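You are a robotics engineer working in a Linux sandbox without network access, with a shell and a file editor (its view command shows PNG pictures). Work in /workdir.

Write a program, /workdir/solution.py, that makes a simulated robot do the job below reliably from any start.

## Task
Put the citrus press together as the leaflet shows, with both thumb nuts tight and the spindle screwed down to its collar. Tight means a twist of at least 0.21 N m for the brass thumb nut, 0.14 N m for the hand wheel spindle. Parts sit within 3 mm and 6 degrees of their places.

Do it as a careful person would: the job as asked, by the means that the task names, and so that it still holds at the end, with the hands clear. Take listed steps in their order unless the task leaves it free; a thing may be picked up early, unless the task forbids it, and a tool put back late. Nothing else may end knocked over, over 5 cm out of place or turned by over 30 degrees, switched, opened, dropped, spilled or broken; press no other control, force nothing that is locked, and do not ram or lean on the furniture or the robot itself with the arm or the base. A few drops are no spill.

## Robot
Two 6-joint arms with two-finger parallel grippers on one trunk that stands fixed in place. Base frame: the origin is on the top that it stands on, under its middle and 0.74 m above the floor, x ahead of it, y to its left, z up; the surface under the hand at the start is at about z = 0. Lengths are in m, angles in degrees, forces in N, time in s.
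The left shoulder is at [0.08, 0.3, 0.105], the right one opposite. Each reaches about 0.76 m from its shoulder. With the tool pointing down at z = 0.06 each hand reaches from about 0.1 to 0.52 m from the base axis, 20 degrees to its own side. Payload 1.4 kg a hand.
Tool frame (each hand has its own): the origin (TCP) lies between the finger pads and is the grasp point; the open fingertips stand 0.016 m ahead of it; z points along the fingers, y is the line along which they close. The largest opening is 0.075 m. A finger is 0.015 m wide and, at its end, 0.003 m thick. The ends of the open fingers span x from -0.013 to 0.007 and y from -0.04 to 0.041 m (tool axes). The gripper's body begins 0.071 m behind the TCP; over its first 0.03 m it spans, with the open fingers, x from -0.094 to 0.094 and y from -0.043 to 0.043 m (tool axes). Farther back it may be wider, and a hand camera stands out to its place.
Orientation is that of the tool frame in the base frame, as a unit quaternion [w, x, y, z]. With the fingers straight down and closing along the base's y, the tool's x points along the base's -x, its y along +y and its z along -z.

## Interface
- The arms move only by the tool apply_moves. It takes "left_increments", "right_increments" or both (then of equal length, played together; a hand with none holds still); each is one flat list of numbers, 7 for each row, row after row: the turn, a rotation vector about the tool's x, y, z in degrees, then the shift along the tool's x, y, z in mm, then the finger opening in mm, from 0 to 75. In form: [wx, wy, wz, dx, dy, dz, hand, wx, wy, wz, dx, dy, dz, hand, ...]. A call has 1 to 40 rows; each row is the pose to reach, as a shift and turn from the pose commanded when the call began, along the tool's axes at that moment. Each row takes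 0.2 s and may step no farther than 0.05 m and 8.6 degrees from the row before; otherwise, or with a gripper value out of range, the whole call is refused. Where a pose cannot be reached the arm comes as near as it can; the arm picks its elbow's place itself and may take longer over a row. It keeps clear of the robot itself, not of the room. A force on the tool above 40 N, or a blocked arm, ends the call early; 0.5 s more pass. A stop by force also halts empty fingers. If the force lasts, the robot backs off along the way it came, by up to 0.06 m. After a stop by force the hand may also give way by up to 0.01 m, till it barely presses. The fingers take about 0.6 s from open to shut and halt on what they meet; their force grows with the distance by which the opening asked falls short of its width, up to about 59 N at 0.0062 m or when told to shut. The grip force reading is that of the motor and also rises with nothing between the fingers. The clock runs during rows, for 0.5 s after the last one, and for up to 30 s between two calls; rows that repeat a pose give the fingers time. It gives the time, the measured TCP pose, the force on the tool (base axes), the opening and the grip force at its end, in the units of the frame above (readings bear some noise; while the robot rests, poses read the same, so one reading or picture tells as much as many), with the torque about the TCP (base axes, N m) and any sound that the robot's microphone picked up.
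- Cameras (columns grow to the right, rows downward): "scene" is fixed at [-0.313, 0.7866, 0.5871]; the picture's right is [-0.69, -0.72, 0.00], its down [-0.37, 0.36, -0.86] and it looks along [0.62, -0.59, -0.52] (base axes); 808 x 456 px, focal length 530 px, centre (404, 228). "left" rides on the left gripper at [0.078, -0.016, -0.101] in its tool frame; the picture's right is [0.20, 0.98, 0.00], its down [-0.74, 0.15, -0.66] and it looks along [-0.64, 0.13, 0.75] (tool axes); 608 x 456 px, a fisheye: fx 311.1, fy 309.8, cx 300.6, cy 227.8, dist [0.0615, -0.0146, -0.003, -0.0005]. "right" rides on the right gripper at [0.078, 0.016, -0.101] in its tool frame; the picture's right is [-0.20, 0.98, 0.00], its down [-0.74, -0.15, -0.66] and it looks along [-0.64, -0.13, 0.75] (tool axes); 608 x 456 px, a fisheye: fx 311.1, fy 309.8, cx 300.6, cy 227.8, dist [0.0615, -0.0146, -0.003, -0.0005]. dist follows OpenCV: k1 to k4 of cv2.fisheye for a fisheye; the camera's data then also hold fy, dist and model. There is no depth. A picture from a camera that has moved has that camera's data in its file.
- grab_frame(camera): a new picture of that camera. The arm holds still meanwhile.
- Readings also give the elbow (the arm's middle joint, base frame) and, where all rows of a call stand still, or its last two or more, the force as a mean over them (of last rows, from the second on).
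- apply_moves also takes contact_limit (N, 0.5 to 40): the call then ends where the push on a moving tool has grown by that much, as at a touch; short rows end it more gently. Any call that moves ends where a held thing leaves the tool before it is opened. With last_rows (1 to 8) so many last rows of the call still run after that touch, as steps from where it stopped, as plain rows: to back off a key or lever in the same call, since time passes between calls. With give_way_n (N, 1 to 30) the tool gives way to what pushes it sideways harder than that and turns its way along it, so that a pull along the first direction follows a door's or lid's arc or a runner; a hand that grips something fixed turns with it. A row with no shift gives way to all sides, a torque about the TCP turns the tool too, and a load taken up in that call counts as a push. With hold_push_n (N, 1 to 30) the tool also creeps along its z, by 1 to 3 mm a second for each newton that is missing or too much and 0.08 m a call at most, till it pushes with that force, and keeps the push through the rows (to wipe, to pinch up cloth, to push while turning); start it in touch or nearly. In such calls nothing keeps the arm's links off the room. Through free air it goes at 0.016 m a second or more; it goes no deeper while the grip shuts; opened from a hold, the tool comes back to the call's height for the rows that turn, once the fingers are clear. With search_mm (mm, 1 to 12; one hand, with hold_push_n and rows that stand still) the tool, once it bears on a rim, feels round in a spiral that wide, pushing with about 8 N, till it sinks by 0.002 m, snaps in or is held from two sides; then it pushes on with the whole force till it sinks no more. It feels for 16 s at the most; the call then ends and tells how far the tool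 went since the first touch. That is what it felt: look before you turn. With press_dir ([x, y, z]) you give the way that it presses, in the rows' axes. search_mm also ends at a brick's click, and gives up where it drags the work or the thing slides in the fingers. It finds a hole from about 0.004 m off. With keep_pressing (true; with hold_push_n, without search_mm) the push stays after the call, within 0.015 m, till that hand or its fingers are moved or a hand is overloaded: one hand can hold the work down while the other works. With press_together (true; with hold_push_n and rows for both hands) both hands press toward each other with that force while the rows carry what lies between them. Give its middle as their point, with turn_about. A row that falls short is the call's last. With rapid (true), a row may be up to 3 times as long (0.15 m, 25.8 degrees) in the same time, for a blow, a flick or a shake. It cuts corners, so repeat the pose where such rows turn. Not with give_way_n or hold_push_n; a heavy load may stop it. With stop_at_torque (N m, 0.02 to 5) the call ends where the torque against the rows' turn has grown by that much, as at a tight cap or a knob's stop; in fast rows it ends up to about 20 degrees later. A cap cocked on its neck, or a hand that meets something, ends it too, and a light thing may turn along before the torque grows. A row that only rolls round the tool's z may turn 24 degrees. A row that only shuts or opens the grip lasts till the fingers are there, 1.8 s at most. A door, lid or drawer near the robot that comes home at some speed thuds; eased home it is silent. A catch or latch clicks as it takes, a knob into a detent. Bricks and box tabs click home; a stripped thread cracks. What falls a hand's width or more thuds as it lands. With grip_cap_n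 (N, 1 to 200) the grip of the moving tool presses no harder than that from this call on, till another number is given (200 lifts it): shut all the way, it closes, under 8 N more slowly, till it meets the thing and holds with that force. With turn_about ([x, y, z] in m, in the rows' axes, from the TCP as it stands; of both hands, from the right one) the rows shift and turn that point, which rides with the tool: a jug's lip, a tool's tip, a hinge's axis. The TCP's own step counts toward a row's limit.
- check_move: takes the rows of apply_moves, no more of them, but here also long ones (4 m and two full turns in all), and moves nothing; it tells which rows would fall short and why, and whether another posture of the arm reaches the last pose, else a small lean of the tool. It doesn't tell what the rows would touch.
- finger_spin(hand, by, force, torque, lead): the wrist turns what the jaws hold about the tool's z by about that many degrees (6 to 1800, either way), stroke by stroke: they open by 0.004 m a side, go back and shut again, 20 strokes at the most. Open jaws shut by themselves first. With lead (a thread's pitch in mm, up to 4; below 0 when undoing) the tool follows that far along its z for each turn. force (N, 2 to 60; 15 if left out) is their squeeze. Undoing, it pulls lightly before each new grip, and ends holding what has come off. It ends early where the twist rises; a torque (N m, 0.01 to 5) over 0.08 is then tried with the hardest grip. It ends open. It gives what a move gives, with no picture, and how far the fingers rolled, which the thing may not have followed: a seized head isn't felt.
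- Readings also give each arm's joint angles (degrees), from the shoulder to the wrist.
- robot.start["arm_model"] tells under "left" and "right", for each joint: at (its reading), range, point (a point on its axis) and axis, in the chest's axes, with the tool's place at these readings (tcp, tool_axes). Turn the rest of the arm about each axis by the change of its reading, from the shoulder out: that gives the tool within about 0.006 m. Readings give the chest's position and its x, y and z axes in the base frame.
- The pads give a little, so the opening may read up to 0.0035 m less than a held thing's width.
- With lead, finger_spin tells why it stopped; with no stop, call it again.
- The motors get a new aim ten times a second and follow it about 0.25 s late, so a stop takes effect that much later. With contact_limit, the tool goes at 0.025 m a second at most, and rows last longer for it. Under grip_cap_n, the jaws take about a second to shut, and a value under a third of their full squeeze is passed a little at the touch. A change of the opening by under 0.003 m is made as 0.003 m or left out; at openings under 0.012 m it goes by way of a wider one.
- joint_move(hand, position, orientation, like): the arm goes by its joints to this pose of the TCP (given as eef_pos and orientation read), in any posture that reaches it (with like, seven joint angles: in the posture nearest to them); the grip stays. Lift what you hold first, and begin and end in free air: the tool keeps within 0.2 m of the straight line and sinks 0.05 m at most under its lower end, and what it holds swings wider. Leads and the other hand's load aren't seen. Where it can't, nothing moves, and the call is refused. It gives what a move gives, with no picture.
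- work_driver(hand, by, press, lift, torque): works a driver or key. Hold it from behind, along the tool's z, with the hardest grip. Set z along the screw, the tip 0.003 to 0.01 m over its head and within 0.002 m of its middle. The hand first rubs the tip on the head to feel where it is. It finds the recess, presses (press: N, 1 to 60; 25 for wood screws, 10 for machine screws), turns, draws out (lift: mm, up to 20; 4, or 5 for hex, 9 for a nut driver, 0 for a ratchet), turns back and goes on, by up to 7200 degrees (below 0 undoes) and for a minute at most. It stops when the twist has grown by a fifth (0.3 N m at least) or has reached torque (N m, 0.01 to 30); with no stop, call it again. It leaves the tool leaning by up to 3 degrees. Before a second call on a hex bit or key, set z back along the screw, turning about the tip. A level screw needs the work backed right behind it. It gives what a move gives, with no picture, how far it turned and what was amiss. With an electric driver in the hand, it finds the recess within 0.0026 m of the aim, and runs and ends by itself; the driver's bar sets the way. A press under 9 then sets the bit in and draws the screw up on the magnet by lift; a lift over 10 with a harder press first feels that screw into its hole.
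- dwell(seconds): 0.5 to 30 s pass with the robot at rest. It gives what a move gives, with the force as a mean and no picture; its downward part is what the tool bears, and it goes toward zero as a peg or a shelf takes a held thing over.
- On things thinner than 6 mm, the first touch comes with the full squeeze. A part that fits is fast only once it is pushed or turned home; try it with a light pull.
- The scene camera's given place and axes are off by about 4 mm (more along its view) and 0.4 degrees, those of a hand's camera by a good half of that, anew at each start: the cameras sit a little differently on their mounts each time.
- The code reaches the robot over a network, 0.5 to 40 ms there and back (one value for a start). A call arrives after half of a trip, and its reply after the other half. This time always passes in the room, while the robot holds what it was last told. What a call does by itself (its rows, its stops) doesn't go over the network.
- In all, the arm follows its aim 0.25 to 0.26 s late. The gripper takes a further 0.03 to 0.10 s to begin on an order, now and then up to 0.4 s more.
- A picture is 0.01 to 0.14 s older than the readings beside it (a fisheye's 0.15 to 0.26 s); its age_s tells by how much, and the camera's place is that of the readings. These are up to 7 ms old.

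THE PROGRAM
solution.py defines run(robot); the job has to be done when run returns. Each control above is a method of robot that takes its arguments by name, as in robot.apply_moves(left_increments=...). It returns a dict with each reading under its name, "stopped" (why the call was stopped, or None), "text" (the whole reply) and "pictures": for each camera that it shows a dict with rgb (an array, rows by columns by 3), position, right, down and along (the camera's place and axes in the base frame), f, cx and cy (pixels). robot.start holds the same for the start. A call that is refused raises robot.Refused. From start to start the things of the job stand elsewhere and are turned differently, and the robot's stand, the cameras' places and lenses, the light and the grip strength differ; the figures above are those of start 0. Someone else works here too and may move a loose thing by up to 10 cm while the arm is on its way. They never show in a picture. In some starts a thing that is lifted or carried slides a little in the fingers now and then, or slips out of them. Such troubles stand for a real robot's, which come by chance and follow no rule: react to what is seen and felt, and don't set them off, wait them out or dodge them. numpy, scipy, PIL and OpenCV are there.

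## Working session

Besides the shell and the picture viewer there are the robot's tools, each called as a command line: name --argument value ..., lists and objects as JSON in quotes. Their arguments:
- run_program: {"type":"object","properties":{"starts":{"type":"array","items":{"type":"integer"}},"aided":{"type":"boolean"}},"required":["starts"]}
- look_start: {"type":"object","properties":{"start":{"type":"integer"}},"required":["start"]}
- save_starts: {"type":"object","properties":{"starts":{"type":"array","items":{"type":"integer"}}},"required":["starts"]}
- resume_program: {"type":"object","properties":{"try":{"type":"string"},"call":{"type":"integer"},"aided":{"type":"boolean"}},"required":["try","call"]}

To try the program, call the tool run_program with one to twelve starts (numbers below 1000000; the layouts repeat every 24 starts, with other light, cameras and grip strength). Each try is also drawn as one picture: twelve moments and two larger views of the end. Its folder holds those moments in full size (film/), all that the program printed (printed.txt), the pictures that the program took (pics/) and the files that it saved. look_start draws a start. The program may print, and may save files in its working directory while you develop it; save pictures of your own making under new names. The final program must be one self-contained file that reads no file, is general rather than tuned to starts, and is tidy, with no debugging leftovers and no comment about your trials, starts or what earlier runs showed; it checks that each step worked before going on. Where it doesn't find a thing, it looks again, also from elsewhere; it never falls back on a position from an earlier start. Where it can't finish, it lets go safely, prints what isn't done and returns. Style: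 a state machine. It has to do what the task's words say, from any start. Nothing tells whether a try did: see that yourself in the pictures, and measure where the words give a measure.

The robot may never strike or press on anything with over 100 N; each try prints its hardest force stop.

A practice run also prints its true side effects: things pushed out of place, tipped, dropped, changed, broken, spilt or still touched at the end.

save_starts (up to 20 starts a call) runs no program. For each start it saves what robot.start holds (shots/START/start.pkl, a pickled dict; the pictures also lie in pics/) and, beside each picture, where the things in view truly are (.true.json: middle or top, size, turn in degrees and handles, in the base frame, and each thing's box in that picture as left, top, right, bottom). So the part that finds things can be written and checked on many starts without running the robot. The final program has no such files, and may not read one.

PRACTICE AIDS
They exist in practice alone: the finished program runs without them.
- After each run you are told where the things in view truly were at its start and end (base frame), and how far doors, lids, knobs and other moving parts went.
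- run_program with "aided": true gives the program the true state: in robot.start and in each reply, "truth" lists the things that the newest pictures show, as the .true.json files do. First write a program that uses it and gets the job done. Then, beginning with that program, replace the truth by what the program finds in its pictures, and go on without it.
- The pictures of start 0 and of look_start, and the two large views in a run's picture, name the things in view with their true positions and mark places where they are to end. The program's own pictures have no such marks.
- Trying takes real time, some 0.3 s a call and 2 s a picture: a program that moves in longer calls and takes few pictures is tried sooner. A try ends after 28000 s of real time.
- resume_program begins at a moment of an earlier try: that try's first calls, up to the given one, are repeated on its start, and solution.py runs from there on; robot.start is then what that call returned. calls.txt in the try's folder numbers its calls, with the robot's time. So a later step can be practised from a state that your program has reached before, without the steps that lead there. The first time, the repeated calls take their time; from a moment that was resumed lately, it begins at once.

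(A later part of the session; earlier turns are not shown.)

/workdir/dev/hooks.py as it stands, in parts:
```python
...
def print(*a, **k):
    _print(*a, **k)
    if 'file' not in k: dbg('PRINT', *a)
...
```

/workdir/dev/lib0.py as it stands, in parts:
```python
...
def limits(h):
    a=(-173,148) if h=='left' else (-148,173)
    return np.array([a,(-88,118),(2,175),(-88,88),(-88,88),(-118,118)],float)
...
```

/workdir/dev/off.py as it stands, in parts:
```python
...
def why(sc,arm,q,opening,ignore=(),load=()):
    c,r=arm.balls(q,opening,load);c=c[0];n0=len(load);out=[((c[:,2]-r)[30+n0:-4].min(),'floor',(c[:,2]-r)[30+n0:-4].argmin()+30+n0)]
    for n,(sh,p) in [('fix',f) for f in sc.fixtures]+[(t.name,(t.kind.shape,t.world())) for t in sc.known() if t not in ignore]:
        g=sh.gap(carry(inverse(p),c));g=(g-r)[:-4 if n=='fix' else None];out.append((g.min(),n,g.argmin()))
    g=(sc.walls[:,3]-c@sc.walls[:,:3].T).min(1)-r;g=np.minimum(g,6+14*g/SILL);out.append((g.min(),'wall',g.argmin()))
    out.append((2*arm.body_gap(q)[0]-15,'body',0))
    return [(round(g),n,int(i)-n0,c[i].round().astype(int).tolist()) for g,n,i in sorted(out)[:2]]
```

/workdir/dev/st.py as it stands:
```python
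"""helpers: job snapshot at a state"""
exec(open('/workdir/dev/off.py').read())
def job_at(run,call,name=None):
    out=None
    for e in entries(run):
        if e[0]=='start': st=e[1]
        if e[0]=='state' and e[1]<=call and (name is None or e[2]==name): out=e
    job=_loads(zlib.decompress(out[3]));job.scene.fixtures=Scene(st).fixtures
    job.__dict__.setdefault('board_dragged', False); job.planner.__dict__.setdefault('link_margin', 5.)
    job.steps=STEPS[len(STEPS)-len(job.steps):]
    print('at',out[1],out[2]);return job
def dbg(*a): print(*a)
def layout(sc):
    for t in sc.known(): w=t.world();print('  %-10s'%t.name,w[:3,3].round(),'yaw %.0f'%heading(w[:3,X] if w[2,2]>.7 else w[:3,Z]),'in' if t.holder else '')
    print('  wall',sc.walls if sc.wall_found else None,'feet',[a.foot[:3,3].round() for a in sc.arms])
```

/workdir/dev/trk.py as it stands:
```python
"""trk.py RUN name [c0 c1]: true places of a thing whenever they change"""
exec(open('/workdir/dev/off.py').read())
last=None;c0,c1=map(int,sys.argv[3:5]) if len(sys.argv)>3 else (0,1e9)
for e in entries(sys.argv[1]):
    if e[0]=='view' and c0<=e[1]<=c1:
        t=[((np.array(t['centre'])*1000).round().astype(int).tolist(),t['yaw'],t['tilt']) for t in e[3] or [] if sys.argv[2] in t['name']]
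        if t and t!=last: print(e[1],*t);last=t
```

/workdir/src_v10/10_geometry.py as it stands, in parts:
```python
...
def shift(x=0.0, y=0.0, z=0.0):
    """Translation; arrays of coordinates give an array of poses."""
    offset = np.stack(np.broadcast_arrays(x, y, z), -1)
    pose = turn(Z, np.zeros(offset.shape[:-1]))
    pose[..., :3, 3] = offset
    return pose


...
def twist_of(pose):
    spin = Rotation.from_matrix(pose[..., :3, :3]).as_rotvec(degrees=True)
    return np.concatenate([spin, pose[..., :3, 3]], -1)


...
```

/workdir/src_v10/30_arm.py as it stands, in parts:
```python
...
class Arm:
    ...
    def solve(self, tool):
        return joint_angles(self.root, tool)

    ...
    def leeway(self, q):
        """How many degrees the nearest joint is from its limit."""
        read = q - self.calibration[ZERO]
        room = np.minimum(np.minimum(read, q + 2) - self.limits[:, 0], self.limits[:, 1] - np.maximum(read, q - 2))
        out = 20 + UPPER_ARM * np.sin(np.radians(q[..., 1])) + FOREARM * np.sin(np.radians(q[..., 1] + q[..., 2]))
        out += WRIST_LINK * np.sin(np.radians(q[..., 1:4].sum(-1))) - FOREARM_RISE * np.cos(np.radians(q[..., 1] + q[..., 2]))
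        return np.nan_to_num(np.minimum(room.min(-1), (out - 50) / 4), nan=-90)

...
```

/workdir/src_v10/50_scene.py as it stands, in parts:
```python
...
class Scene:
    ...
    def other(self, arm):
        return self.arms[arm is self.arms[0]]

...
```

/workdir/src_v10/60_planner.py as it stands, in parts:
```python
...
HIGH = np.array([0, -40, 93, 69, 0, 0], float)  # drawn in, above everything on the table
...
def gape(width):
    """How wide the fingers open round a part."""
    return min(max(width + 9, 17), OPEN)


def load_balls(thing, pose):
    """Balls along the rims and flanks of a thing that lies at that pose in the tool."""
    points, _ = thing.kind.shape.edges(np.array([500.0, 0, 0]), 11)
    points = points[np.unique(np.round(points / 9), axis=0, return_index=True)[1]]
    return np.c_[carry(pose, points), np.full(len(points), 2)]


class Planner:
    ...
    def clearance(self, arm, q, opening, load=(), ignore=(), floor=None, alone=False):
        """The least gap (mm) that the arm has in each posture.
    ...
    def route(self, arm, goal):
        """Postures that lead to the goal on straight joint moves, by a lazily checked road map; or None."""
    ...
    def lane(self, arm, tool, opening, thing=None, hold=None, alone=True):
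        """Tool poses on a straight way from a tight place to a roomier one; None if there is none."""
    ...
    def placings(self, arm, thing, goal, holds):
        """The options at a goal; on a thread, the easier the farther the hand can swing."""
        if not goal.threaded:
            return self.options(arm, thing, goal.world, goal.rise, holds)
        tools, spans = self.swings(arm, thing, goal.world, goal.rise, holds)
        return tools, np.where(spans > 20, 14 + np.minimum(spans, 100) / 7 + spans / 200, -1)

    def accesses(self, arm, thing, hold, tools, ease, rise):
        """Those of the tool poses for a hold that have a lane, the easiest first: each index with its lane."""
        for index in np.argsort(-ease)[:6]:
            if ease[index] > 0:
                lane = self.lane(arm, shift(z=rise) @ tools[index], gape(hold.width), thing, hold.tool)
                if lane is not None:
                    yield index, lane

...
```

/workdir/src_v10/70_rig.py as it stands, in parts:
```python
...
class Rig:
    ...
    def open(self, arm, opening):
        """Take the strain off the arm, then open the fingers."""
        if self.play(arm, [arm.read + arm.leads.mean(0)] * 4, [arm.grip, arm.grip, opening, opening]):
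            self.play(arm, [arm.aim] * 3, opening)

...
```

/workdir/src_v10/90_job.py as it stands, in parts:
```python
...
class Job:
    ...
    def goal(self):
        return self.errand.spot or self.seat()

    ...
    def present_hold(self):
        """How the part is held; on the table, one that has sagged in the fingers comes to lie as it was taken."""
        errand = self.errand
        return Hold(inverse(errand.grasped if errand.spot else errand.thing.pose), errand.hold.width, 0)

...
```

```bash
cd /workdir; ls -la --time-style=full-iso runs/020_start59/film.png runs/021_start48/film.png runs/021_start83/film.png; grep -v " see " runs/021_start54/dbg.txt | tail -75; grep -v " see " runs/021_start65/dbg.txt | grep -n -B3 -A3 "no way" | head -80
```

```text
-rw-r--r-- 1 agent agent 1330698 1970-01-01 00:00:00.000000000 +0000 runs/020_start59/film.png
-rw-r--r-- 1 agent agent 1310424 1970-01-01 00:00:00.000000000 +0000 runs/021_start48/film.png
-rw-r--r-- 1 agent agent 1448736 1970-01-01 00:00:00.000000000 +0000 runs/021_start83/film.png
[273 558s] deliver cpu 44
[274 558s]   in hand True [-0.8 -0.  -0.4 -0.4 -0.   0.4]
[274 558s] PRINT deliver: the left hand finds no way there for the yoke
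[274 558s] recover cpu 45
[274 558s] retreat cpu 45
[274 558s] deliver cpu 45
[275 558s]   in hand True [-0.8 -0.  -0.4 -0.4 -0.   0.4]
[275 558s] PRINT deliver: the left hand finds no way there for the yoke
[275 558s] recover cpu 45
[275 558s] retreat cpu 45
[275 558s] set_aside cpu 45
[275 558s] deliver cpu 45
[276 558s]   in hand True [-0.8  0.  -0.4 -0.4 -0.   0.5]
[277 564s] set_down cpu 45
[278 568s] release cpu 45
[280 573s] choose cpu 45
[280 573s] reach yoke left tilt 48 w 34  cpu 45
[289 585s] grasp cpu 46
[290 586s]   gripped yoke 33.1 of 34
[291 589s] deliver cpu 46
[292 589s]   in hand True [-2.5 -0.1 -1.9 -0.4 -0.4 -0.1]
[292 589s] PRINT deliver: the left hand finds no way there for the yoke
[292 589s] recover cpu 46
[292 589s] retreat cpu 46
[292 589s] deliver cpu 46
[293 589s]   in hand True [-2.5 -0.1 -1.9 -0.4 -0.4 -0. ]
[293 589s] PRINT deliver: the left hand finds no way there for the yoke
[293 589s] recover cpu 46
[293 589s] retreat cpu 46
[293 589s] set_aside cpu 46
[293 589s] deliver cpu 46
[294 589s]   in hand True [-2.5 -0.1 -1.9 -0.4 -0.4 -0. ]
[295 598s] set_down cpu 47
[296 602s] release cpu 47
[298 606s] choose cpu 47
[298 606s] reach yoke left tilt 48 w 34  cpu 47
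[306 616s] grasp cpu 48
[307 618s]   gripped yoke 33.1 of 34
[308 621s] deliver cpu 48
[309 621s]   in hand True [-0.7  0.2 -0.6 -0.1  0.   0.3]
[309 621s] PRINT deliver: the left hand finds no way there for the yoke
[309 621s] recover cpu 48
[309 621s] retreat cpu 48
[309 621s] deliver cpu 48
[310 621s]   in hand True [-0.7  0.2 -0.7 -0.1  0.   0.3]
[310 621s] PRINT deliver: the left hand finds no way there for the yoke
[310 621s] recover cpu 48
[310 621s] retreat cpu 48
[310 621s] set_aside cpu 48
[310 621s] deliver cpu 48
[311 621s]   in hand True [-0.7  0.2 -0.6 -0.1  0.   0.3]
[312 631s] set_down cpu 50
[313 635s] release cpu 50
[315 639s] choose cpu 50
[315 639s] reach yoke left tilt 48 w 34  cpu 50
[324 653s] grasp cpu 51
[325 654s]   gripped yoke 33.1 of 34
[326 658s] deliver cpu 51
[327 658s]   in hand True [-2.  -0.2 -1.2 -0.4 -0.3  0.5]
[327 658s] PRINT deliver: the left hand finds no way there for the yoke
[327 658s] recover cpu 51
[327 658s] retreat cpu 51
[327 658s] deliver cpu 51
[328 658s]   in hand True [-2.  -0.2 -1.2 -0.4 -0.3  0.5]
[328 658s] PRINT deliver: the left hand finds no way there for the yoke
[328 658s] recover cpu 51
[328 658s] retreat cpu 51
[328 658s] set_aside cpu 51
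[328 658s] deliver cpu 51
[329 658s]   in hand True [-2.  -0.2 -1.2 -0.4 -0.3  0.5]
[330 662s] set_down cpu 51
[331 666s] release cpu 51
[333 670s] choose cpu 51
[333 670s] finish cpu 51
[334 677s] PRINT Not done: yoke, nut, nut, spindle
315-[539 1414s]   sits rise 0.8 aside 0.1 tilt 0.2 [([432, 239, 236], 111.0, 0), ([508, 117, 236], 24.0, 0)]
316-[539 1414s] choose cpu 81
317-[539 1414s] reach spindle right tilt 84 w 48  cpu 82
318:[540 1420s] PRINT reach: the right hand finds no way there for the spindle
319-[540 1420s] recover cpu 87
320-[541 1427s] choose cpu 87
321-[541 1427s] reach spindle left tilt 30 w 48 relay cpu 88
--
327-[565 1477s] release cpu 90
328-[567 1481s] choose cpu 90
329-[567 1481s] reach spindle right tilt 84 w 48  cpu 90
330:[568 1489s] PRINT reach: the right hand finds no way there for the spindle
331-[568 1489s] recover cpu 100
332-[569 1500s] choose cpu 100
333-[569 1500s] reach spindle right tilt 84 w 48  cpu 100
334:[569 1500s] PRINT reach: the right hand finds no way there for the spindle
335-[569 1500s] recover cpu 109
336-[570 1510s] choose cpu 109
337-[570 1510s] reach spindle right tilt 84 w 48  cpu 109
338:[570 1510s] PRINT reach: the right hand finds no way there for the spindle
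339-[570 1510s] recover cpu 118
340-[571 1520s] choose cpu 118
341-[571 1520s] reach spindle right tilt 84 w 48  cpu 118
342:[571 1520s] PRINT reach: the right hand finds no way there for the spindle
343-[571 1520s] recover cpu 125
344-[572 1529s] choose cpu 125
345-[572 1529s] reach spindle right tilt 92 w 48  cpu 126
346:[572 1529s] PRINT reach: the right hand finds no way there for the spindle
347-[572 1529s] recover cpu 133
348-[573 1538s] choose cpu 133
349-[573 1538s] reach spindle left tilt 40 w 48 relay cpu 133
```

```bash
cd /workdir; grep -v " see " runs/021_start54/dbg.txt | grep -B12 -m1 "no way"; cat > /tmp/t1.py <<'EOF'
exec(open('/workdir/dev/st.py').read())
job=job_at('021_start54',291,'deliver');sc,pl=job.scene,job.planner;layout(sc)
e=job.errand;arm,thing=e.arm,e.thing;goal,hold=job.goal(),job.present_hold()
print('margin',pl.link_margin,'floor',pl.floor, 'hold', twist_of(e.hold.tool).round(), twist_of(hold.tool).round())
for h in (e.hold,hold):
    (tools,),(ease,)=pl.placings(arm,thing,goal,[h]);print('ease',ease)
    for t in tools:
        q=arm.solve(shift(z=np.linspace(0,goal.rise,3))@t)
        print(q.round(),arm.leeway(q).round(1))
        if not np.isnan(q).any():
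            for qq in q: print('   ',pl.clearance(arm,qq,gape(h.width),ignore=[thing],alone=True),why(sc,arm,qq,gape(h.width),[thing]))
    print(list(pl.accesses(arm,thing,h,tools,ease,goal.rise)))
EOF
python3 /tmp/t1.py
```

```text
[260 526s]   sink 97.0 radius 0 -> 96.18 [-0.26  0.09]
[261 530s]   sink 0 radius 0 -> 0.99 [-0.06 -0.23]
[261 530s] release cpu 43
[263 535s] check cpu 43
[265 535s]   sits rise -0.4 aside 0.3 tilt 0.1 [([299, 161, 169], -150.0, 0), ([335, 300, 169], -119.0, 0)]
[265 535s]   sits rise -0.4 aside 0.3 tilt 0.1 [([299, 161, 169], -150.0, 0), ([335, 300, 169], -119.0, 0)]
[265 535s] choose cpu 43
[265 535s] reach yoke left tilt 48 w 34  cpu 43
[271 553s] grasp cpu 44
[272 554s]   gripped yoke 33.1 of 34
[273 558s] deliver cpu 44
[274 558s]   in hand True [-0.8 -0.  -0.4 -0.4 -0.   0.4]
[274 558s] PRINT deliver: the left hand finds no way there for the yoke
at 291 deliver
  base       [312. 234.   1.] yaw 76 
  leaflet    [561. 428.   0.] yaw -92 
  peg board  [506.  24.  -0.] yaw -118 
  yoke       [ 392. -134.   68.] yaw 80 in
  sieve      [312. 233.  54.] yaw -104 in
  cone       [313. 234. 128.] yaw 83 in
  nut        [ 290. -135.    0.] yaw 0 
  nut        [487. 166.  -0.] yaw 0 
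  sleeve     [330. 303. 124.] yaw -119 in
  sleeve     [295. 164. 124.] yaw -149 in
  spindle    [ 336. -293.    4.] yaw 109 
  cradle     [313. 234. 112.] yaw 76 in
  funnel     [313. 233.  96.] yaw 76 in
  cup        [313. 233.  19.] yaw -74 in
  dome       [312. 233. 130.] yaw -7 in
  wall [[  1.     0.01   0.   670.59]] feet [array([ 60., 300.,   0.]), array([  60., -300.,    0.])]
margin 5.0 floor 48.0 hold [-42. 126.  19.  -3.  -2.  21.] [144.  48. -65.   3.   2.  22.]
ease [-1.   24.97]
[[ -28.   30.   50.  141.   28. -151.]
 [ -28.   34.   41.  147.   28. -151.]
 [ -28.   40.   24.  157.   28. -151.]] [-52.6 -58.9 -68.6]
    [-30.] [(23, 'base', 10, [296, 187, 271]), (35, 'dome', 0, [290, 228, 223])]
    [-30.] [(22, 'body', 0, [290, 228, 240]), (35, 'base', 7, [293, 200, 273])]
    [-30.] [(-6, 'body', 0, [290, 228, 257]), (43, 'wall', 45, [393, 121, 470])]
[[  6. -12.  96.  79. -45.  66.]
 [  6. -11.  91.  83. -45.  66.]
 [  6.  -9.  85.  87. -45.  66.]] [9.1 5.3 1.4]
    [22.64] [(23, 'base', 10, [329, 280, 271]), (35, 'dome', 15, [293, 222, 223])]
    [30.] [(35, 'base', 7, [331, 267, 273]), (45, 'fix', 50, [45, 300, 408])]
    [30.] [(45, 'fix', 50, [50, 301, 411]), (48, 'base', 7, [331, 267, 290])]
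[(np.int64(1), [array([[ -0.26,   0.92,   0.29, 317.06],
       [  0.62,   0.39,  -0.69, 222.67],
       [ -0.74,   0.  ,  -0.67, 287.38],
       [  0.  ,   0.  ,   0.  ,   1.  ]])])]
ease [24.71 -1.  ]
[[  6. -12.  96.  79. -45.  66.]
 [  6. -11.  91.  83. -45.  66.]
 [  6.  -9.  85.  87. -45.  66.]] [8.8 5.  1.1]
    [23.89] [(24, 'base', 10, [329, 280, 272]), (36, 'dome', 15, [293, 222, 224])]
    [30.] [(36, 'base', 7, [332, 267, 274]), (45, 'fix', 50, [46, 300, 408])]
    [30.] [(45, 'fix', 50, [51, 301, 411]), (49, 'base', 7, [332, 267, 291])]
[[ -28.   30.   50.  141.   28. -151.]
 [ -28.   34.   40.  147.   28. -151.]
 [ -28.   41.   23.  157.   28. -151.]] [-52.9 -59.2 -69.3]
    [-30.] [(24, 'base', 10, [295, 188, 272]), (36, 'dome', 0, [290, 228, 224])]
    [-30.] [(22, 'body', 0, [290, 228, 241]), (36, 'base', 7, [293, 201, 274])]
    [-30.] [(-9, 'body', 0, [290, 228, 258]), (43, 'wall', 45, [393, 120, 471])]
[(np.int64(0), [array([[ -0.26,   0.92,   0.29, 317.17],
       [  0.61,   0.38,  -0.69, 222.29],
       [ -0.75,  -0.  ,  -0.67, 288.58],
       [  0.  ,   0.  ,   0.  ,   1.  ]])])]
```

```bash
cd /workdir; cat >> /tmp/t1.py <<'EOF'
print('-----')
(idx,lane),=list(pl.accesses(arm,thing,hold,tools,ease,goal.rise))
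g=arm.solve(lane[0]);print(g,arm.leeway(g),arm.q,arm.limits.T, sc.other(arm).q)
load=load_balls(arm.load,arm.load.pose)
print(pl.clearance(arm,np.array([arm.q,g]),arm.opening,load,floor=pl.floor))
for k in range(3): print(pl.route(arm,g))
for q in np.linspace(arm.q,g,12): print(q.round(),pl.clearance(arm,q,arm.opening,load,floor=pl.floor),why(sc,arm,q,arm.opening,[thing],load))
hi=HIGH+[g[0],0,0,0,0,0]
for q in np.linspace(g,hi,12): print(q.round(),pl.clearance(arm,q,arm.opening,load,floor=pl.floor),why(sc,arm,q,arm.opening,[thing],load))
EOF
python3 /tmp/t1.py | sed -n '/-----/,$p'; cat src/30_arm.py | sed -n 1,225p
```

```text
-----
[  2.23  -7.01  79.04  87.32 -44.23  60.87] 0.79178877627605 [-49.8   30.44  84.97  17.91  -9.96   8.21] [[-135.  -80.   20.  -88.  -84. -118.]
 [ 135.  110.  172.   88.   84.  118.]] [-109.21    0.26   54.79   79.79    0.12   -0.37]
[17.47 23.04]
[array([-49.8 ,  18.44,  84.97,  17.91,  -9.96,   8.21]), array([  2.23,  -7.01,  79.04,  87.32, -44.23,  60.87])]
[array([-49.8 ,  18.44,  84.97,  17.91,  -9.96,   8.21]), array([  2.23,  -7.01,  79.04,  87.32, -44.23,  60.87])]
[array([-11.32,  -6.58,  81.25,  61.89, -21.08,  41.81]), array([  2.23,  -7.01,  79.04,  87.32, -44.23,  60.87])]
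[-50.  30.  85.  18. -10.   8.] [17.47] [(39, 'peg board', -1, [401, -50, 82]), (43, 'wall', 13, [420, -124, 185])]
[-45.  27.  84.  24. -13.  13.] [30.] [(38, 'peg board', -20, [424, -36, 89]), (40, 'wall', 13, [437, -89, 205])]
[-40.  24.  84.  31. -16.  18.] [30.] [(39, 'wall', 13, [449, -52, 225]), (54, 'peg board', -66, [424, -71, 106])]
[-36.  20.  83.  37. -19.  23.] [30.] [(37, 'wall', 13, [456, -15, 244]), (44, 'cradle', 42, [354, 102, 170])]
[-31.  17.  83.  43. -22.  27.] [30.] [(36, 'sleeve', 42, [357, 142, 191]), (37, 'wall', 43, [435, 72, 360])]
[-26.  13.  82.  49. -26.  32.] [30.] [(32, 'sleeve', 42, [354, 180, 211]), (36, 'base', 42, [354, 180, 211])]
[-21.  10.  82.  56. -29.  37.] [29.61] [(30, 'dome', 42, [347, 216, 229]), (37, 'wall', 43, [432, 152, 394])]
[-17.   7.  81.  62. -32.  42.] [30.] [(31, 'base', 42, [335, 249, 246]), (34, 'sleeve', 42, [335, 249, 246])]
[-12.   3.  81.  68. -35.  47.] [10.24] [(10, 'base', 42, [319, 279, 262]), (30, 'sleeve', 42, [319, 279, 262])]
[ -7.  -0.  80.  75. -38.  51.] [22.73] [(23, 'base', 42, [299, 304, 275]), (44, 'wall', 43, [390, 258, 435])]
[ -3.  -4.  80.  81. -41.  56.] [25.21] [(25, 'base', -76, [321, 151, 251]), (40, 'sleeve', -76, [321, 151, 251])]
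[  2.  -7.  79.  87. -44.  61.] [23.04] [(23, 'base', -81, [299, 162, 267]), (45, 'fix', 50, [57, 301, 414])]
[  2.  -7.  79.  87. -44.  61.] [23.04] [(23, 'base', -81, [299, 162, 267]), (45, 'fix', 50, [57, 301, 414])]
[  2. -10.  80.  86. -40.  55.] [23.] [(23, 'base', -89, [296, 160, 267]), (45, 'fix', 50, [42, 301, 412])]
[  2. -13.  82.  84. -36.  50.] [23.54] [(24, 'base', -96, [299, 161, 267]), (45, 'fix', 50, [27, 300, 410])]
[  2. -16.  83.  82. -32.  44.] [25.72] [(26, 'base', -94, [290, 170, 269]), (45, 'fix', 50, [12, 299, 406])]
[  2. -19.  84.  81. -28.  39.] [30.] [(30, 'base', -94, [293, 178, 272]), (46, 'fix', 50, [-3, 299, 402])]
[  2. -22.  85.  79. -24.  33.] [30.] [(38, 'base', -94, [295, 187, 276]), (49, 'fix', 50, [-17, 298, 398])]
[  2. -25.  87.  77. -20.  28.] [30.] [(47, 'base', -94, [298, 196, 281]), (54, 'fix', 50, [-31, 298, 392])]
[  2. -28.  88.  76. -16.  22.] [30.] [(58, 'dome', 55, [52, 300, 148]), (58, 'sleeve', 54, [28, 300, 192])]
[  2. -31.  89.  74. -12.  17.] [30.] [(58, 'dome', 55, [50, 300, 147]), (58, 'sleeve', 54, [24, 299, 190])]
[  2. -34.  90.  72.  -8.  11.] [30.] [(58, 'dome', 55, [48, 300, 146]), (58, 'sleeve', 54, [19, 299, 187])]
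[  2. -37.  92.  71.  -4.   6.] [30.] [(58, 'dome', 55, [46, 300, 144]), (58, 'sleeve', 54, [15, 299, 184])]
[  2. -40.  93.  69.   0.   0.] [30.] [(58, 'dome', 55, [44, 300, 143]), (58, 'sleeve', 54, [11, 299, 181])]
# ---------------------------------------------------------------------------------------------
# The arms: kinematics, calibration and bulk
# ---------------------------------------------------------------------------------------------
UPPER_ARM, FOREARM, FOREARM_RISE, WRIST_LINK = 264.0, 245.0, 60.0, 74.0
WRIST_TO_TOOL = turn(Y, 90) @ shift(44, 0, 166.3)
JOINT_AXES = (Z, Y, Y, Y, Z, X)
STIFFNESS = np.radians([80, 80, 80, 10, 10, 10])  # N m per degree
FRICTION = np.array([0.3, 0.6, 0.45, 0.65, 0.45, 0.35])  # degrees by which a moving joint trails
LINK_MASSES = ((1, 1.4, (0, 0, 132)), (2, 0.9, (147, 0, 91)), (3, 0.45, (74, 0, 50)), (4, 0.4, (0, 0, 0)),
               (5, 0.55, (70, 0, -8)))  # link, kg, centre

# What is calibrated for each arm, with its expected value and spread: each joint's zero, its sag
# per N m, its backlash, its passing error, and the twists of the arm's foot and of the camera.
ZERO, SAG, BACKLASH, PASSING, FOOT, MOUNT = (slice(i, i + 6) for i in range(0, 36, 6))
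CALIBRATION, CALIBRATION_SPREAD = np.array([
    [(0, 0, 0, 0, 0, 0), (0.6, 0.7, 0.7, 2.8, 2.3, 2.8)],
    [(0.08, 0.05, 0.03, 0.24, 0.10, 0.03), (0.04, 0.02, 0.02, 0.08, 0.05, 0.03)],
    [(0.09, 0.06, 0, 0.05, 0.17, 0.07), (0.04, 0.04, 0.01, 0.08, 0.04, 0.04)],
    [(0, 0, 0, 0, 0, 0), (0.08, 0.06, 0.06, 0.12, 0.12, 0.12)],
    [(0, -1, 0, 0, 0, -1.5), (0.3, 0.45, 0.2, 10, 5, 2.5)],
    [(0, 0, 0, 0, 0, 0), (0.25, 0.25, 0.25, 2, 2, 2)]]).transpose(1, 0, 2).reshape(2, -1)

OPEN = 75.0
FINGER_BALLS = np.array([(4.5, 1, 13.5, 2.5), (-5.5, 1, 13.5, 2.5), (1, 1, 4, 5), (-8, 1, 4, 5), (0, 4, -10, 7),
                         (-12, 4, -10, 7), (-23, 4, -12, 6), (-2, 9, -28, 10), (-20, 9, -28, 10), (-37, 8, -30, 9),
                         (-5, 12, -48, 13), (-28, 12, -48, 13), (-52, 12, -50, 13), (-76, 12, -58, 13),
                         (-5, 12, -66, 13)], float)
FINGER_SHAPE = Shape(
    Block([(x, y, 17) for x in (8.5, -9) for y in (-1, 4.5)] + [(x, y, -15) for x in (8.5, -40) for y in (-1, 8.5)]),
    Block([(x, y, -15) for x in (8.5, -40) for y in (-1, 8.5)]
          + [(x, y, z) for x in (8.5, -80) for y in (-1, 25.5) for z in (-55, -74)]))
PALM_SHAPE = Shape(box((-94, 9), (-48, 48), (-100, -63)))
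LINK_BALLS = {3: [(74, 0, 65, 37), (39, 0, 45, 30), (0, 0, 0, 40)],
              2: [(x, 0, 60, 38) for x in (200, 160, 120, 80)] + [(30, 0, 40, 55), (0, 0, 0, 55)],
              1: [(0, 0, z, 42) for z in (200, 150, 100, 50)]}


def link_poses(root, q):
    """Poses of the six links and of the tool, for joint angles q (... x 6)."""
    offsets = (shift(), shift(20), shift(z=UPPER_ARM) @ turn(Y, -90), shift(FOREARM, 0, FOREARM_RISE),
               shift(WRIST_LINK), shift())
    poses = [root]
    for joint, (offset, axis) in enumerate(zip(offsets, JOINT_AXES)):
        poses.append(poses[-1] @ offset @ turn(axis, q[..., joint]))
    return poses[1:] + [poses[-1] @ WRIST_TO_TOOL]


def joint_angles(root, tool):
    """The joint angles that give a tool pose (or each of an array); NaN where out of reach."""
    wrist = inverse(root) @ tool @ inverse(WRIST_TO_TOOL)
    swing = heading(wrist[..., :3, 3])
    wrist = turn(Z, -swing) @ wrist
    pitch = np.arctan2(-wrist[..., 2, 0], wrist[..., 0, 0])
    out = wrist[..., 0, 3] - 20 - WRIST_LINK * np.cos(pitch)
    up = wrist[..., 2, 3] + WRIST_LINK * np.sin(pitch)
    forearm = np.hypot(FOREARM, FOREARM_RISE)
    bend = (out ** 2 + up ** 2 - UPPER_ARM ** 2 - forearm ** 2) / (2 * UPPER_ARM * forearm)
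    bend = np.arccos(np.where(np.abs(bend) <= 1, bend, np.nan))
    shoulder = np.arctan2(out, up) - np.arctan2(forearm * np.sin(bend), UPPER_ARM + forearm * np.cos(bend))
    elbow = bend + np.arctan2(FOREARM_RISE, FOREARM)
    return np.degrees(np.stack([np.radians(swing), shoulder, elbow, pitch - shoulder - elbow + np.pi / 2,
                                np.arcsin(np.clip(wrist[..., 1, 0], -1, 1)),
                                np.arctan2(-wrist[..., 1, 2], wrist[..., 1, 1])], -1))


def joint_twists(links):
    """The twist in the base frame (6 x 6) that one degree of each joint gives."""
    return np.array([adjoint(link)[:, axis] for link, axis in zip(links, JOINT_AXES)]).T


def weight_torques(links):
    """The torque (N m) with which the arm's own weight loads each joint."""
    torques = np.zeros(links[0].shape[:-2] + (6,))
    for link, mass, centre in LINK_MASSES:
        centre = carry(links[link], [centre])[..., 0, :]
        for joint in range(1, link + 1):
            moment = np.cross(centre - links[joint][..., :3, 3], [0, 0, -0.00981 * mass])
            torques[..., joint] += (moment * links[joint][..., :3, JOINT_AXES[joint]]).sum(-1)
    return torques


def camera_pose(picture):
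    axes = np.array([picture['right'], picture['down'], picture['along']]).T
    return pose_of(Rotation.from_matrix(axes).as_matrix(), 1000 * np.asarray(picture['position']))


class Lens:
    """A hand camera's fisheye."""

    def __init__(self, picture):
        self.focal = np.array([picture['f'], picture['fy']])
        self.centre = np.array([picture['cx'], picture['cy']])
        self.distortion = np.r_[picture['dist'][::-1], 1]
        self.size = np.array(picture['rgb'].shape[1::-1])

    def pixels(self, points):
        """Where points, given in the camera's axes, show in the picture."""
        across = np.hypot(points[..., 0], points[..., 1]) + 1e-9
        angle = np.arctan2(across, points[..., 2])
        radius = angle * np.polyval(self.distortion, np.minimum(angle ** 2, 1.8))
        return points[..., :2] * (radius / across)[..., None] * self.focal + self.centre

    def covers(self, pixels):
        return ((pixels > 4) & (pixels < self.size - 5)).all(-1) & (length(pixels - self.centre) < 0.57 * self.size[0])


class Arm:
    """One arm: its readings, what it was told, and its true pose by the calibration so far.

    Joint angles named q are true ones; `read` and `aim` are as the robot reckons them.
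    """

    def __init__(self, name, start, slot):
        self.name, self.side = name, 1 if name == 'left' else -1
        self.slot = slice(slot, slot + len(CALIBRATION))
        self.calibration = CALIBRATION.copy()
        chest = pose_of(np.array(start['chest axes']).T, 1000 * np.array(start['chest position']))
        self.foot = chest @ shift(60, 300 * self.side, -105)
        self.drawn_root = self.foot @ shift(z=105)
        self.limits = np.array([(-135, 135), (-80, 110), (20, 172), (-88, 88), (-84, 84), (-118, 118)], float)
        self.take(start)
        self.aim, self.grip, self.load = self.read.copy(), OPEN, None
        self.ahead = []  # postures that it is about to take
        self.aside = np.array([110 * self.side, 0, 55, 80, 0, 0], float)  # upright and turned outward
        self.leads = np.array([-FRICTION, FRICTION])  # how far ahead to aim a joint that goes down, or up
        self.lens = Lens(start['pictures'][name])
        self.drawn_mount = inverse(self.drawn_tool(self.read)) @ camera_pose(start['pictures'][name])
        camera = self.drawn_mount[:3, 3]
        self.hand_balls = np.array([(x, y, -82, 23) for x in (-14, -44, -74) for y in (-24, 24)]
                                   + [(-44, 0, z, 33) for z in (-115, -145, -175)]
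                                   + [(x, camera[1] * x / 78, -120 + x / 7, 13) for x in (0, 25, 50)]
                                   + [(*(camera + [6, 0, -7]), 21)])

    def take(self, reply):
        """Take over the readings; the joint angles are refined by the finer reading of the TCP."""
        angles = reply[self.name + '_joint angles']
        read = np.array([-self.side * angles[0], angles[1], angles[3], angles[4], self.side * (angles[5] - 90),
                         -self.side * angles[6]])
        links = link_poses(self.drawn_root, read)
        slopes = (adjoint(shift(*-links[-1][:3, 3])) @ joint_twists(links))[3:]
        missing = 1000 * np.array(reply[self.name + '_eef_pos']) - links[-1][:3, 3]
        self.read = read + slopes.T @ np.linalg.solve(slopes @ slopes.T + np.eye(3), missing)
        self.opening = 1000 * reply[self.name + '_opening']
        self.force, self.torque = np.array(reply[self.name + '_force']), np.array(reply[self.name + '_ft_torque'])

    def drawn_tool(self, read):
        return link_poses(self.drawn_root, read)[-1]

    def error_terms(self, read, lag):
        """What each joint's zero, sag, backlash and passing error add to its reading."""
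        torque = weight_torques(link_poses(self.drawn_root, read)) - STIFFNESS * lag
        return np.stack([np.ones_like(torque), torque, np.tanh(torque / 0.1), np.ones_like(torque)], -2)

    def joint_error(self, read, lag=0.0):
        return (self.error_terms(read, lag) * self.calibration[:FOOT.start].reshape(4, 6)).sum(-2)

    def reading_for(self, q):
        return q - self.joint_error(q - self.calibration[ZERO])

    @property
    def q(self):
        return self.read + self.joint_error(self.read, self.aim - self.read)

    @property
    def root(self):
        return self.foot @ twisted(self.calibration[FOOT]) @ shift(z=105)

    @property
    def mount(self):
        return self.drawn_mount @ twisted(self.calibration[MOUNT])

    def tool(self, q=None):
        return link_poses(self.root, self.q if q is None else q)[-1]

    def solve(self, tool):
        return joint_angles(self.root, tool)

    def yielding(self, q):
        """By how many degrees the joints must be aimed ahead for the tool to push down with 1 N."""
        links = link_poses(self.root, q)
        return -np.degrees((adjoint(shift(*-links[-1][:3, 3])) @ joint_twists(links))[3 + Z]) / 1000 / STIFFNESS

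    def bias(self, q):
        """By how many degrees a resting joint must be aimed ahead, above all to bear the load."""
        return self.leads.mean(0) - (self.load.kind.weight * self.yielding(q) if self.load else 0)

    def leeway(self, q):
        """How many degrees the nearest joint is from its limit."""
        read = q - self.calibration[ZERO]
        room = np.minimum(np.minimum(read, q + 2) - self.limits[:, 0], self.limits[:, 1] - np.maximum(read, q - 2))
        out = 20 + UPPER_ARM * np.sin(np.radians(q[..., 1])) + FOREARM * np.sin(np.radians(q[..., 1] + q[..., 2]))
        out += WRIST_LINK * np.sin(np.radians(q[..., 1:4].sum(-1))) - FOREARM_RISE * np.cos(np.radians(q[..., 1] + q[..., 2]))
        return np.nan_to_num(np.minimum(room.min(-1), (out - 50) / 4), nan=-90)

    def hand(self, opening):
        """Balls (centre in the tool's axes, and radius) that fill the fingers and the rest of the hand."""
        finger = FINGER_BALLS + [0, opening / 2, 0, 0]
        return np.vstack([finger, finger * [1, -1, 1, 1], self.hand_balls])

    def balls(self, q, opening, load=()):
        """Centres (n x k x 3) and radii of balls that fill a load, the hand and the arm, in this order."""
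        links = link_poses(self.root, np.atleast_2d(q))
        sets = [(links[-1], np.vstack([np.reshape(load, (-1, 4)), self.hand(opening)]))]
        sets += [(links[link], np.array(balls, float)) for link, balls in LINK_BALLS.items()]
        return (np.concatenate([carry(pose, balls[:, :3]) for pose, balls in sets], 1),
                np.concatenate([balls[:, 3] for _, balls in sets]))

    def body_gap(self, q):
        """The gap between the hand and the robot's body as the robot guards it: by its readings, with open fingers."""
        links, hand = link_poses(shift(z=105), np.atleast_2d(q) - self.calibration[ZERO]), self.hand(OPEN)
        x, y, z = np.moveaxis(carry(links[-1], hand[:, :3]), -1, 0)
        across, sideways, up = np.moveaxis(carry(inverse(links[1]) @ links[-1], hand[:, :3]), -1, 0)
        from_middle = np.abs(y + 300 * self.side)
        capsules = ((across, sideways, up, 43), (across, sideways, up - np.clip(up, 0, UPPER_ARM), 35),
                    (x + 60, from_middle, np.maximum(z - 200, 0), 34),
                    (*np.maximum([np.abs(x) - 19, np.abs(from_middle - 300) - 96, z - 51], 0), 12))
        return (np.min([np.sqrt(a * a + b * b + c * c) - radius for a, b, c, radius in capsules], 0) - hand[:, 3]).min(1)


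def hand_shapes(tool, opening):
    """The palm and the fingers as (shape, pose) pairs."""
    return [(PALM_SHAPE, tool), (FINGER_SHAPE, tool @ shift(y=opening / 2)),
            (FINGER_SHAPE, tool @ shift(y=-opening / 2) @ np.diag([1.0, -1, 1, 1]))]
```

```bash
cd /workdir; for s in 49 50 53 55 65 51; do echo "== $s"; grep -v " see " runs/021_start$s/dbg.txt | grep -B7 -A6 -m2 "PRINT [a-z_]*:" | cut -c1-150; done
```

```text
== 49
[185 391s]   gripped dome 18.5 of 19.6
[186 394s] deliver cpu 37
[187 394s]   in hand True [ 0.1  0.1  0.1 -1.1  0.1  0.8]
[188 399s] set_down cpu 37
[189 403s] release cpu 37
[191 406s] choose cpu 37
[191 406s] reach dome left tilt 30 w 19.6  cpu 37
[205 440s] PRINT reach: the fingers do not get round the dome
[205 440s] recover cpu 40
[206 441s] choose cpu 40
[206 441s] reach dome left tilt 30 w 19.6  cpu 40
[210 449s] grasp cpu 40
[211 451s]   gripped dome 18.8 of 19.6
[212 454s] deliver cpu 40
--
[415 1014s] deliver cpu 57
[416 1014s]   in hand True [-1.1 -0.1  0.9  0.3 -0.4 -1.5]
[418 1023s] line_up cpu 57
[420 1030s]   in hand True [-0.3 -0.3  0.1  0.  -0.3 -1.3]
[421 1030s]   miss 2.67 sd [0.44 0.26 0.21]
[427 1036s]   in hand True [-0.  -0.5 -0.2 -0.4 -0.2 -0.7]
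[428 1036s]   miss 2.09 sd [0.62 0.47 0.3 ]
[428 1036s] PRINT line_up: the left arm cannot reach there
[428 1036s] recover cpu 58
[429 1043s] retreat cpu 58
[429 1043s] PRINT retreat: the left arm cannot reach there
[429 1043s] recover cpu 58
[429 1043s] retreat cpu 58
[429 1043s] deliver cpu 58
== 50
[105 230s]   hover [0.06 0.75 1.9 ]
[105 230s] release cpu 30
[107 234s] check cpu 30
[108 234s]   sits rise 0.3 aside 0.7 tilt 0.4 [([246, 8, 67], -134.0, 0)]
[108 234s]   sits rise 0.3 aside 0.7 tilt 0.4 [([246, 8, 67], -134.0, 0)]
[108 234s] choose cpu 31
[108 234s] reach cradle left tilt 38 w 8  cpu 31
[108 234s] PRINT reach: the left hand finds no way there for the cradle
[108 234s] recover cpu 32
[109 237s] choose cpu 32
[109 237s] reach cradle left tilt 32 w 8  cpu 32
[115 252s] grasp cpu 34
[116 253s]   gripped cradle 7.7 of 8
[117 257s] deliver cpu 34
== 53
[553 1327s]   stroke 2.3 open 27.3 swung 82 Tz -0.10
[560 1343s]   stroke 2.0 open 27.3 swung 82 Tz -0.04
[563 1354s]   stroke 1.7 open 26.9 swung 82 Tz -0.00
[569 1364s]   height 1.48 of 1.43 [([426, 76, 236], 40.0, 0), ([546, -4, 238], 65.0, 0)]
[570 1370s]   stroke 1.5 open 27.3 swung 82 Tz -0.04
[574 1382s]   stroke 1.2 open 27.3 swung 82 Tz -0.03
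[578 1394s]   stroke 0.9 open 26.9 swung 82 Tz 0.05
[584 1405s] PRINT screw: the fingers do not come to rest round the nut
[584 1405s] recover cpu 84
[586 1408s] choose cpu 84
[586 1408s] take_up cpu 84
[588 1412s]   swing right tilt 68 60.0
[591 1416s] screw cpu 84
[592 1421s]   stroke 1.0 open 26.9 swung 60 Tz -0.02
== 55
[462 1241s]   gripped spindle 15.2 of 15.5
[463 1245s] deliver cpu 57
[464 1245s]   in hand True [ 0.2  0.4 -0.7  0.3  0.2  0.4]
[465 1251s] set_down cpu 57
[466 1254s] release cpu 57
[468 1258s] choose cpu 57
[468 1258s] reach spindle left tilt 76 w 48  cpu 57
[472 1274s] PRINT reach: there is no room for the hand at the spindle
[472 1274s] recover cpu 58
[473 1275s] choose cpu 58
[473 1275s] reach spindle right tilt 68 w 48  cpu 58
[480 1298s] grasp cpu 59
[481 1300s]   gripped spindle 48.0 of 48
[482 1303s] deliver cpu 59
== 65
[474 1240s]   stroke 0.6 open 27.0 swung 81 Tz -0.01
[477 1251s]   stroke 0.3 open 27.6 swung 82 Tz 0.13
[479 1261s]   stroke 0.0 open 27.0 swung 82 Tz 0.07
[482 1272s]   stroke 0.0 open 27.2 swung 82 Tz 0.03
[485 1278s]   height 0.22 of -0.53 [([432, 239, 236], 111.0, 0), ([508, 117, 236], 61.0, 0)]
[485 1278s] tighten cpu 80
[489 1296s]   tighten True swung 34 Tz 0.08 - 0.09 grip 53.8
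[495 1306s] PRINT tighten: the fingers do not come to rest round the nut
[495 1306s] recover cpu 80
[497 1310s] choose cpu 80
[497 1310s] take_up cpu 80
[499 1315s]   swing left tilt 44 67.5
[503 1320s] screw cpu 80
[504 1326s]   stroke 0.9 open 27.2 swung 67 Tz 0.04
--
[533 1408s]   tighten True swung 4 Tz 0.06 - 0.07 grip 53.6
[537 1412s]     [([432, 239, 236], 111.0, 0), ([508, 117, 236], 24.0, 0)]
[538 1414s] check cpu 81
[539 1414s]   sits rise 0.8 aside 0.1 tilt 0.2 [([432, 239, 236], 111.0, 0), ([508, 117, 236], 24.0, 0)]
[539 1414s]   sits rise 0.8 aside 0.1 tilt 0.2 [([432, 239, 236], 111.0, 0), ([508, 117, 236], 24.0, 0)]
[539 1414s] choose cpu 81
[539 1414s] reach spindle right tilt 84 w 48  cpu 82
[540 1420s] PRINT reach: the right hand finds no way there for the spindle
[540 1420s] recover cpu 87
[541 1427s] choose cpu 87
[541 1427s] reach spindle left tilt 30 w 48 relay cpu 88
[560 1465s] grasp cpu 90
[561 1467s]   gripped spindle 49.0 of 48
[562 1470s] deliver cpu 90
== 51
[187 399s] check cpu 36
[189 399s]   sits rise 0.6 aside 1.0 tilt 0.6 [([323, -66, 148], -131.0, 0)]
[189 399s]   sits rise 0.6 aside 1.0 tilt 0.6 [([323, -66, 148], -131.0, 0)]
[189 399s] choose cpu 37
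[189 399s] reach dome right tilt 30 w 19.6  cpu 37
[198 418s] grasp cpu 37
[199 420s]   gripped dome 0.0 of 19.6
[199 420s] PRINT grasp: the fingers have not closed on the dome as they should
[199 420s] recover cpu 37
[201 423s] choose cpu 37
[201 423s] reach dome right tilt 30 w 19.6  cpu 37
[204 427s] PRINT Looking again for the dome.
[204 427s] search cpu 38
[210 436s] choose cpu 39
```

```bash
cd /workdir; cat dev/calls.py; python3 dev/calls.py 021_start49 191 206; grep " see " runs/021_start49/dbg.txt | awk -F'[][ ]' '$2>=191 && $2<=206'; python3 dev/trk.py 021_start49 dome 180 215; echo; python3 dev/calls.py 021_start51 189 204; awk -F'[][ ]' '$2>=189 && $2<=212' runs/021_start51/dbg.txt;  python3 dev/trk.py 021_start51 dome 0 230
```

```text
"""calls.py RUN c0 c1: brief list of calls"""
import pickle,sys,numpy as np
np.set_printoptions(precision=2,suppress=True,linewidth=200)
run,c0,c1=sys.argv[1],int(sys.argv[2]),int(sys.argv[3])
with open(f'/workdir/runs/{run}/log.pkl','rb') as f:
    while 1:
        try: e=pickle.load(f)
        except EOFError: break
        if e[0]=='call' and c0<=e[1]<=c1:
            k,r=e[3],e[4]
            if e[2]!='apply_moves': print(e[1],e[2],k);continue
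            a='left' if 'left_increments' in k else 'right';R=np.reshape(k[a+'_increments'],(-1,7))
            print(e[1],a,len(R),'rows grips',R[[0,len(R)//4,-1],6],{x:y for x,y in k.items() if 'incr' not in x},'t',r['time_s'],'pos',np.array(r[a+'_eef_pos'])*1000,'open',r[a+'_opening'],r[a+'_gripper_force'],'F',r[a+'_force'],(r['stopped'] or '')[:70],[(x,r[x]) for x in r if 'sound' in x or 'reach' in x])
191 right 5 rows grips [28.6 28.6 28.6] {} t 405.7 pos [227.1 246.5  95.3] open 0.0283 0.0 F [-2.0, -4.3, -2.1]  []
192 right 40 rows grips [28.6 28.6 28.6] {} t 414.4 pos [ -53.1 -606.   357.4] open 0.0283 0.0 F [0.3, -2.2, 2.6]  []
193 left 19 rows grips [28.6 28.6 28.6] {} t 418.7 pos [224.7 252.2 135. ] open 0.0291 0.1 F [2.2, 1.0, 2.2]  []
194 grab_frame {'camera': 'left'}
195 left 17 rows grips [28.6 39.6 39.6] {} t 423.2 pos [223.2 251.2  61.1] open 0.04 0.1 F [1.0, -1.8, -2.2]  []
196 grab_frame {'camera': 'left'}
197 left 12 rows grips [39.6 39.6 39.6] {} t 426.5 pos [224.  251.6 133. ] open 0.04 0.1 F [0.2, 2.2, 0.2]  []
198 grab_frame {'camera': 'left'}
199 left 13 rows grips [39.6 39.6 39.6] {} t 429.9 pos [224.6 248.9  62.9] open 0.04 0.0 F [1.6, -2.9, -0.2]  []
200 grab_frame {'camera': 'left'}
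201 left 12 rows grips [39.6 39.6 39.6] {} t 433.2 pos [225.2 250.7 134.6] open 0.04 0.1 F [0.8, 1.3, 0.4]  []
202 grab_frame {'camera': 'left'}
203 left 13 rows grips [39.6 39.6 39.6] {} t 436.6 pos [223.9 250.3  63.1] open 0.04 0.2 F [-1.4, 2.1, -2.0]  []
204 grab_frame {'camera': 'left'}
205 left 12 rows grips [39.6 39.6 39.6] {} t 440.0 pos [224.5 250.6 134.4] open 0.04 0.1 F [2.7, -0.7, 2.6]  []
206 left 4 rows grips [39.6 39.6 40. ] {} t 441.3 pos [224.5 250.7 134.5] open 0.04 0.0 F [1.4, 0.3, 0.5]  []
[194 419s]     see 194 l dome:0.42
[194 419s]     see 194 l dome:0.42
[194 419s]     see 194 l dome:0.42
[194 419s]     see 194 l base:0.52 leaf:0.52 peg :0.66 yoke:0.50 siev:0.40 cone:0.54 spin:0.55 crad:0.31 funn:0.56 cup:0.37
[196 423s]     see 196 l dome:0.28
[196 423s]     see 196 l dome:0.28
[196 423s]     see 196 l dome:0.28
[196 423s]     see 196 l base:0.49 leaf:0.54 yoke:0.44 siev:0.49 crad:0.32 funn:0.48 cup:0.53
[198 426s]     see 198 l dome:0.40
[198 426s]     see 198 l dome:0.40
[198 426s]     see 198 l dome:0.40
[198 426s]     see 198 l base:0.51 leaf:0.48 peg :0.71 yoke:0.48 siev:0.39 cone:0.51 crad:0.32 funn:0.55 cup:0.36
[200 430s]     see 200 l dome:0.28
[200 430s]     see 200 l dome:0.28
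[200 430s]     see 200 l dome:0.28
[200 430s]     see 200 l base:0.48 leaf:0.52 yoke:0.43 siev:0.44 crad:0.39 funn:0.54 cup:0.57
[202 433s]     see 202 l dome:0.38
[202 433s]     see 202 l dome:0.38
[202 433s]     see 202 l dome:0.38
[202 433s]     see 202 l base:0.54 leaf:0.55 peg :0.68 yoke:0.49 siev:0.38 cone:0.59 spin:0.59 crad:0.34 funn:0.55 cup:0.37
[204 437s]     see 204 l dome:0.26
[204 437s]     see 204 l dome:0.26
[204 437s]     see 204 l dome:0.25
[204 437s]     see 204 l base:0.52 leaf:0.55 yoke:0.43 siev:0.43 cone:0.45 crad:0.41 funn:0.54 cup:0.57
181 ([280, -277, 29], 61.0, 0)
187 ([280, -279, 100], 61.0, 0)
194 ([226, 249, 29], 176.0, 0)
213 ([224, 249, 100], 176.0, 0)

189 grab_frame {'camera': 'right'}
190 left 27 rows grips [75. 75. 75.] {} t 405.2 pos [-41.6 604.4 361.2] open 0.0747 0.0 F [2.2, -1.4, -4.9]  []
191 right 20 rows grips [28.6 28.6 28.6] {} t 409.8 pos [ 208.7 -524.1  139.5] open 0.0283 0.0 F [1.1, 0.2, 3.2]  []
192 grab_frame {'camera': 'right'}
193 right 3 rows grips [28.6 28.6 28.6] {} t 411.1 pos [ 210.2 -524.9  133.7] open 0.0283 0.0 F [2.1, -1.0, 0.7]  []
194 right 16 rows grips [28.6 39.6 39.6] {} t 415.0 pos [ 210.  -527.6   63.3] open 0.0393 0.1 F [0.5, -2.7, -1.3]  []
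195 grab_frame {'camera': 'right'}
196 right 3 rows grips [39.6 39.6 39.6] {} t 416.2 pos [ 210.  -528.2   66. ] open 0.0393 0.0 F [-0.6, -1.3, 0.6]  []
197 right 3 rows grips [39.6 39.6 39.6] {} t 417.3 pos [ 210.1 -524.2   64.2] open 0.0393 0.0 F [1.2, -1.3, 0.1]  []
198 right 3 rows grips [39.6 39.6 39.6] {} t 418.4 pos [ 211.8 -526.1   63.4] open 0.0393 0.1 F [1.7, -0.9, -0.1]  []
199 right 3 rows grips [0. 0. 0.] {'grip_cap_n': 55} t 419.8 pos [ 212.6 -526.8   64.1] open 0.0 38.0 F [0.1, -2.1, 0.6]  []
200 right 4 rows grips [ 0.   0.  28.6] {} t 421.3 pos [ 213.  -526.6   64.1] open 0.029 0.0 F [0.6, -0.3, -0.7]  []
201 right 8 rows grips [28.6 28.6 28.6] {} t 423.4 pos [ 214.3 -525.9   95.1] open 0.029 0.1 F [-0.5, 2.3, -0.2]  []
202 right 6 rows grips [28.6 28.6 28.6] {} t 425.2 pos [ 213.7 -526.1  131.9] open 0.029 0.1 F [-1.0, -1.5, -2.2]  []
203 grab_frame {'camera': 'right'}
204 right 6 rows grips [28.6 28.6 28.6] {} t 427.1 pos [ 213.8 -526.1  148.3] open 0.029 0.0 F [1.7, -2.8, 2.8]  []
[189 399s]     see 189 r cone:0.37
[189 399s]     see 189 r cone:0.38
[189 399s]     see 189 r cone:0.38
[189 399s]     see 189 r base:0.51 leaf:0.58 peg :0.70 yoke:0.64 siev:0.53 nut:0.59 slee:0.62 slee:0.57 spin:0.41 crad:0.57 funn:0.67 cup:0.48
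[189 399s]   sits rise 0.6 aside 1.0 tilt 0.6 [([323, -66, 148], -131.0, 0)]
[189 399s]   sits rise 0.6 aside 1.0 tilt 0.6 [([323, -66, 148], -131.0, 0)]
[189 399s] choose cpu 37
[189 399s] reach dome right tilt 30 w 19.6  cpu 37
[192 410s]     see 192 r dome:0.56
[192 410s]     see 192 r peg :0.72 nut:0.72 slee:0.65 slee:0.63 spin:0.42
[195 415s]     see 195 r dome:0.54
[195 415s]     see 195 r peg :0.71 nut:0.72 slee:0.71 slee:0.64 spin:0.42
[198 418s] grasp cpu 37
[199 420s]   gripped dome 0.0 of 19.6
[199 420s] PRINT grasp: the fingers have not closed on the dome as they should
[199 420s] recover cpu 37
[201 423s] choose cpu 37
[201 423s] reach dome right tilt 30 w 19.6  cpu 37
[203 425s]     see 203 r dome:0.02
[203 425s]     see 203 r dome:0.06
[203 425s]     see 203 r dome:0.10
[203 425s]     see 203 r peg :0.74 nut:0.76 slee:0.91 spin:0.43
[204 427s] PRINT Looking again for the dome.
[204 427s] search cpu 38
[210 436s] choose cpu 39
[210 436s] reach dome right tilt 30 w 19.6  cpu 39
[212 441s]     see 212 r dome:0.46
[212 441s]     see 212 r dome:0.46
[212 441s]     see 212 r dome:0.46
[212 441s]     see 212 r peg :0.75 nut:0.66 slee:0.84 spin:0.44
7 ([214, -526, 29], 4.0, 0)
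203 ([171, -516, 29], -41.0, 0)
221 ([171, -517, 100], -41.0, 0)
224 ([324, -66, 200], 17.0, 1)
229 ([323, -65, 161], 18.0, 2)
```

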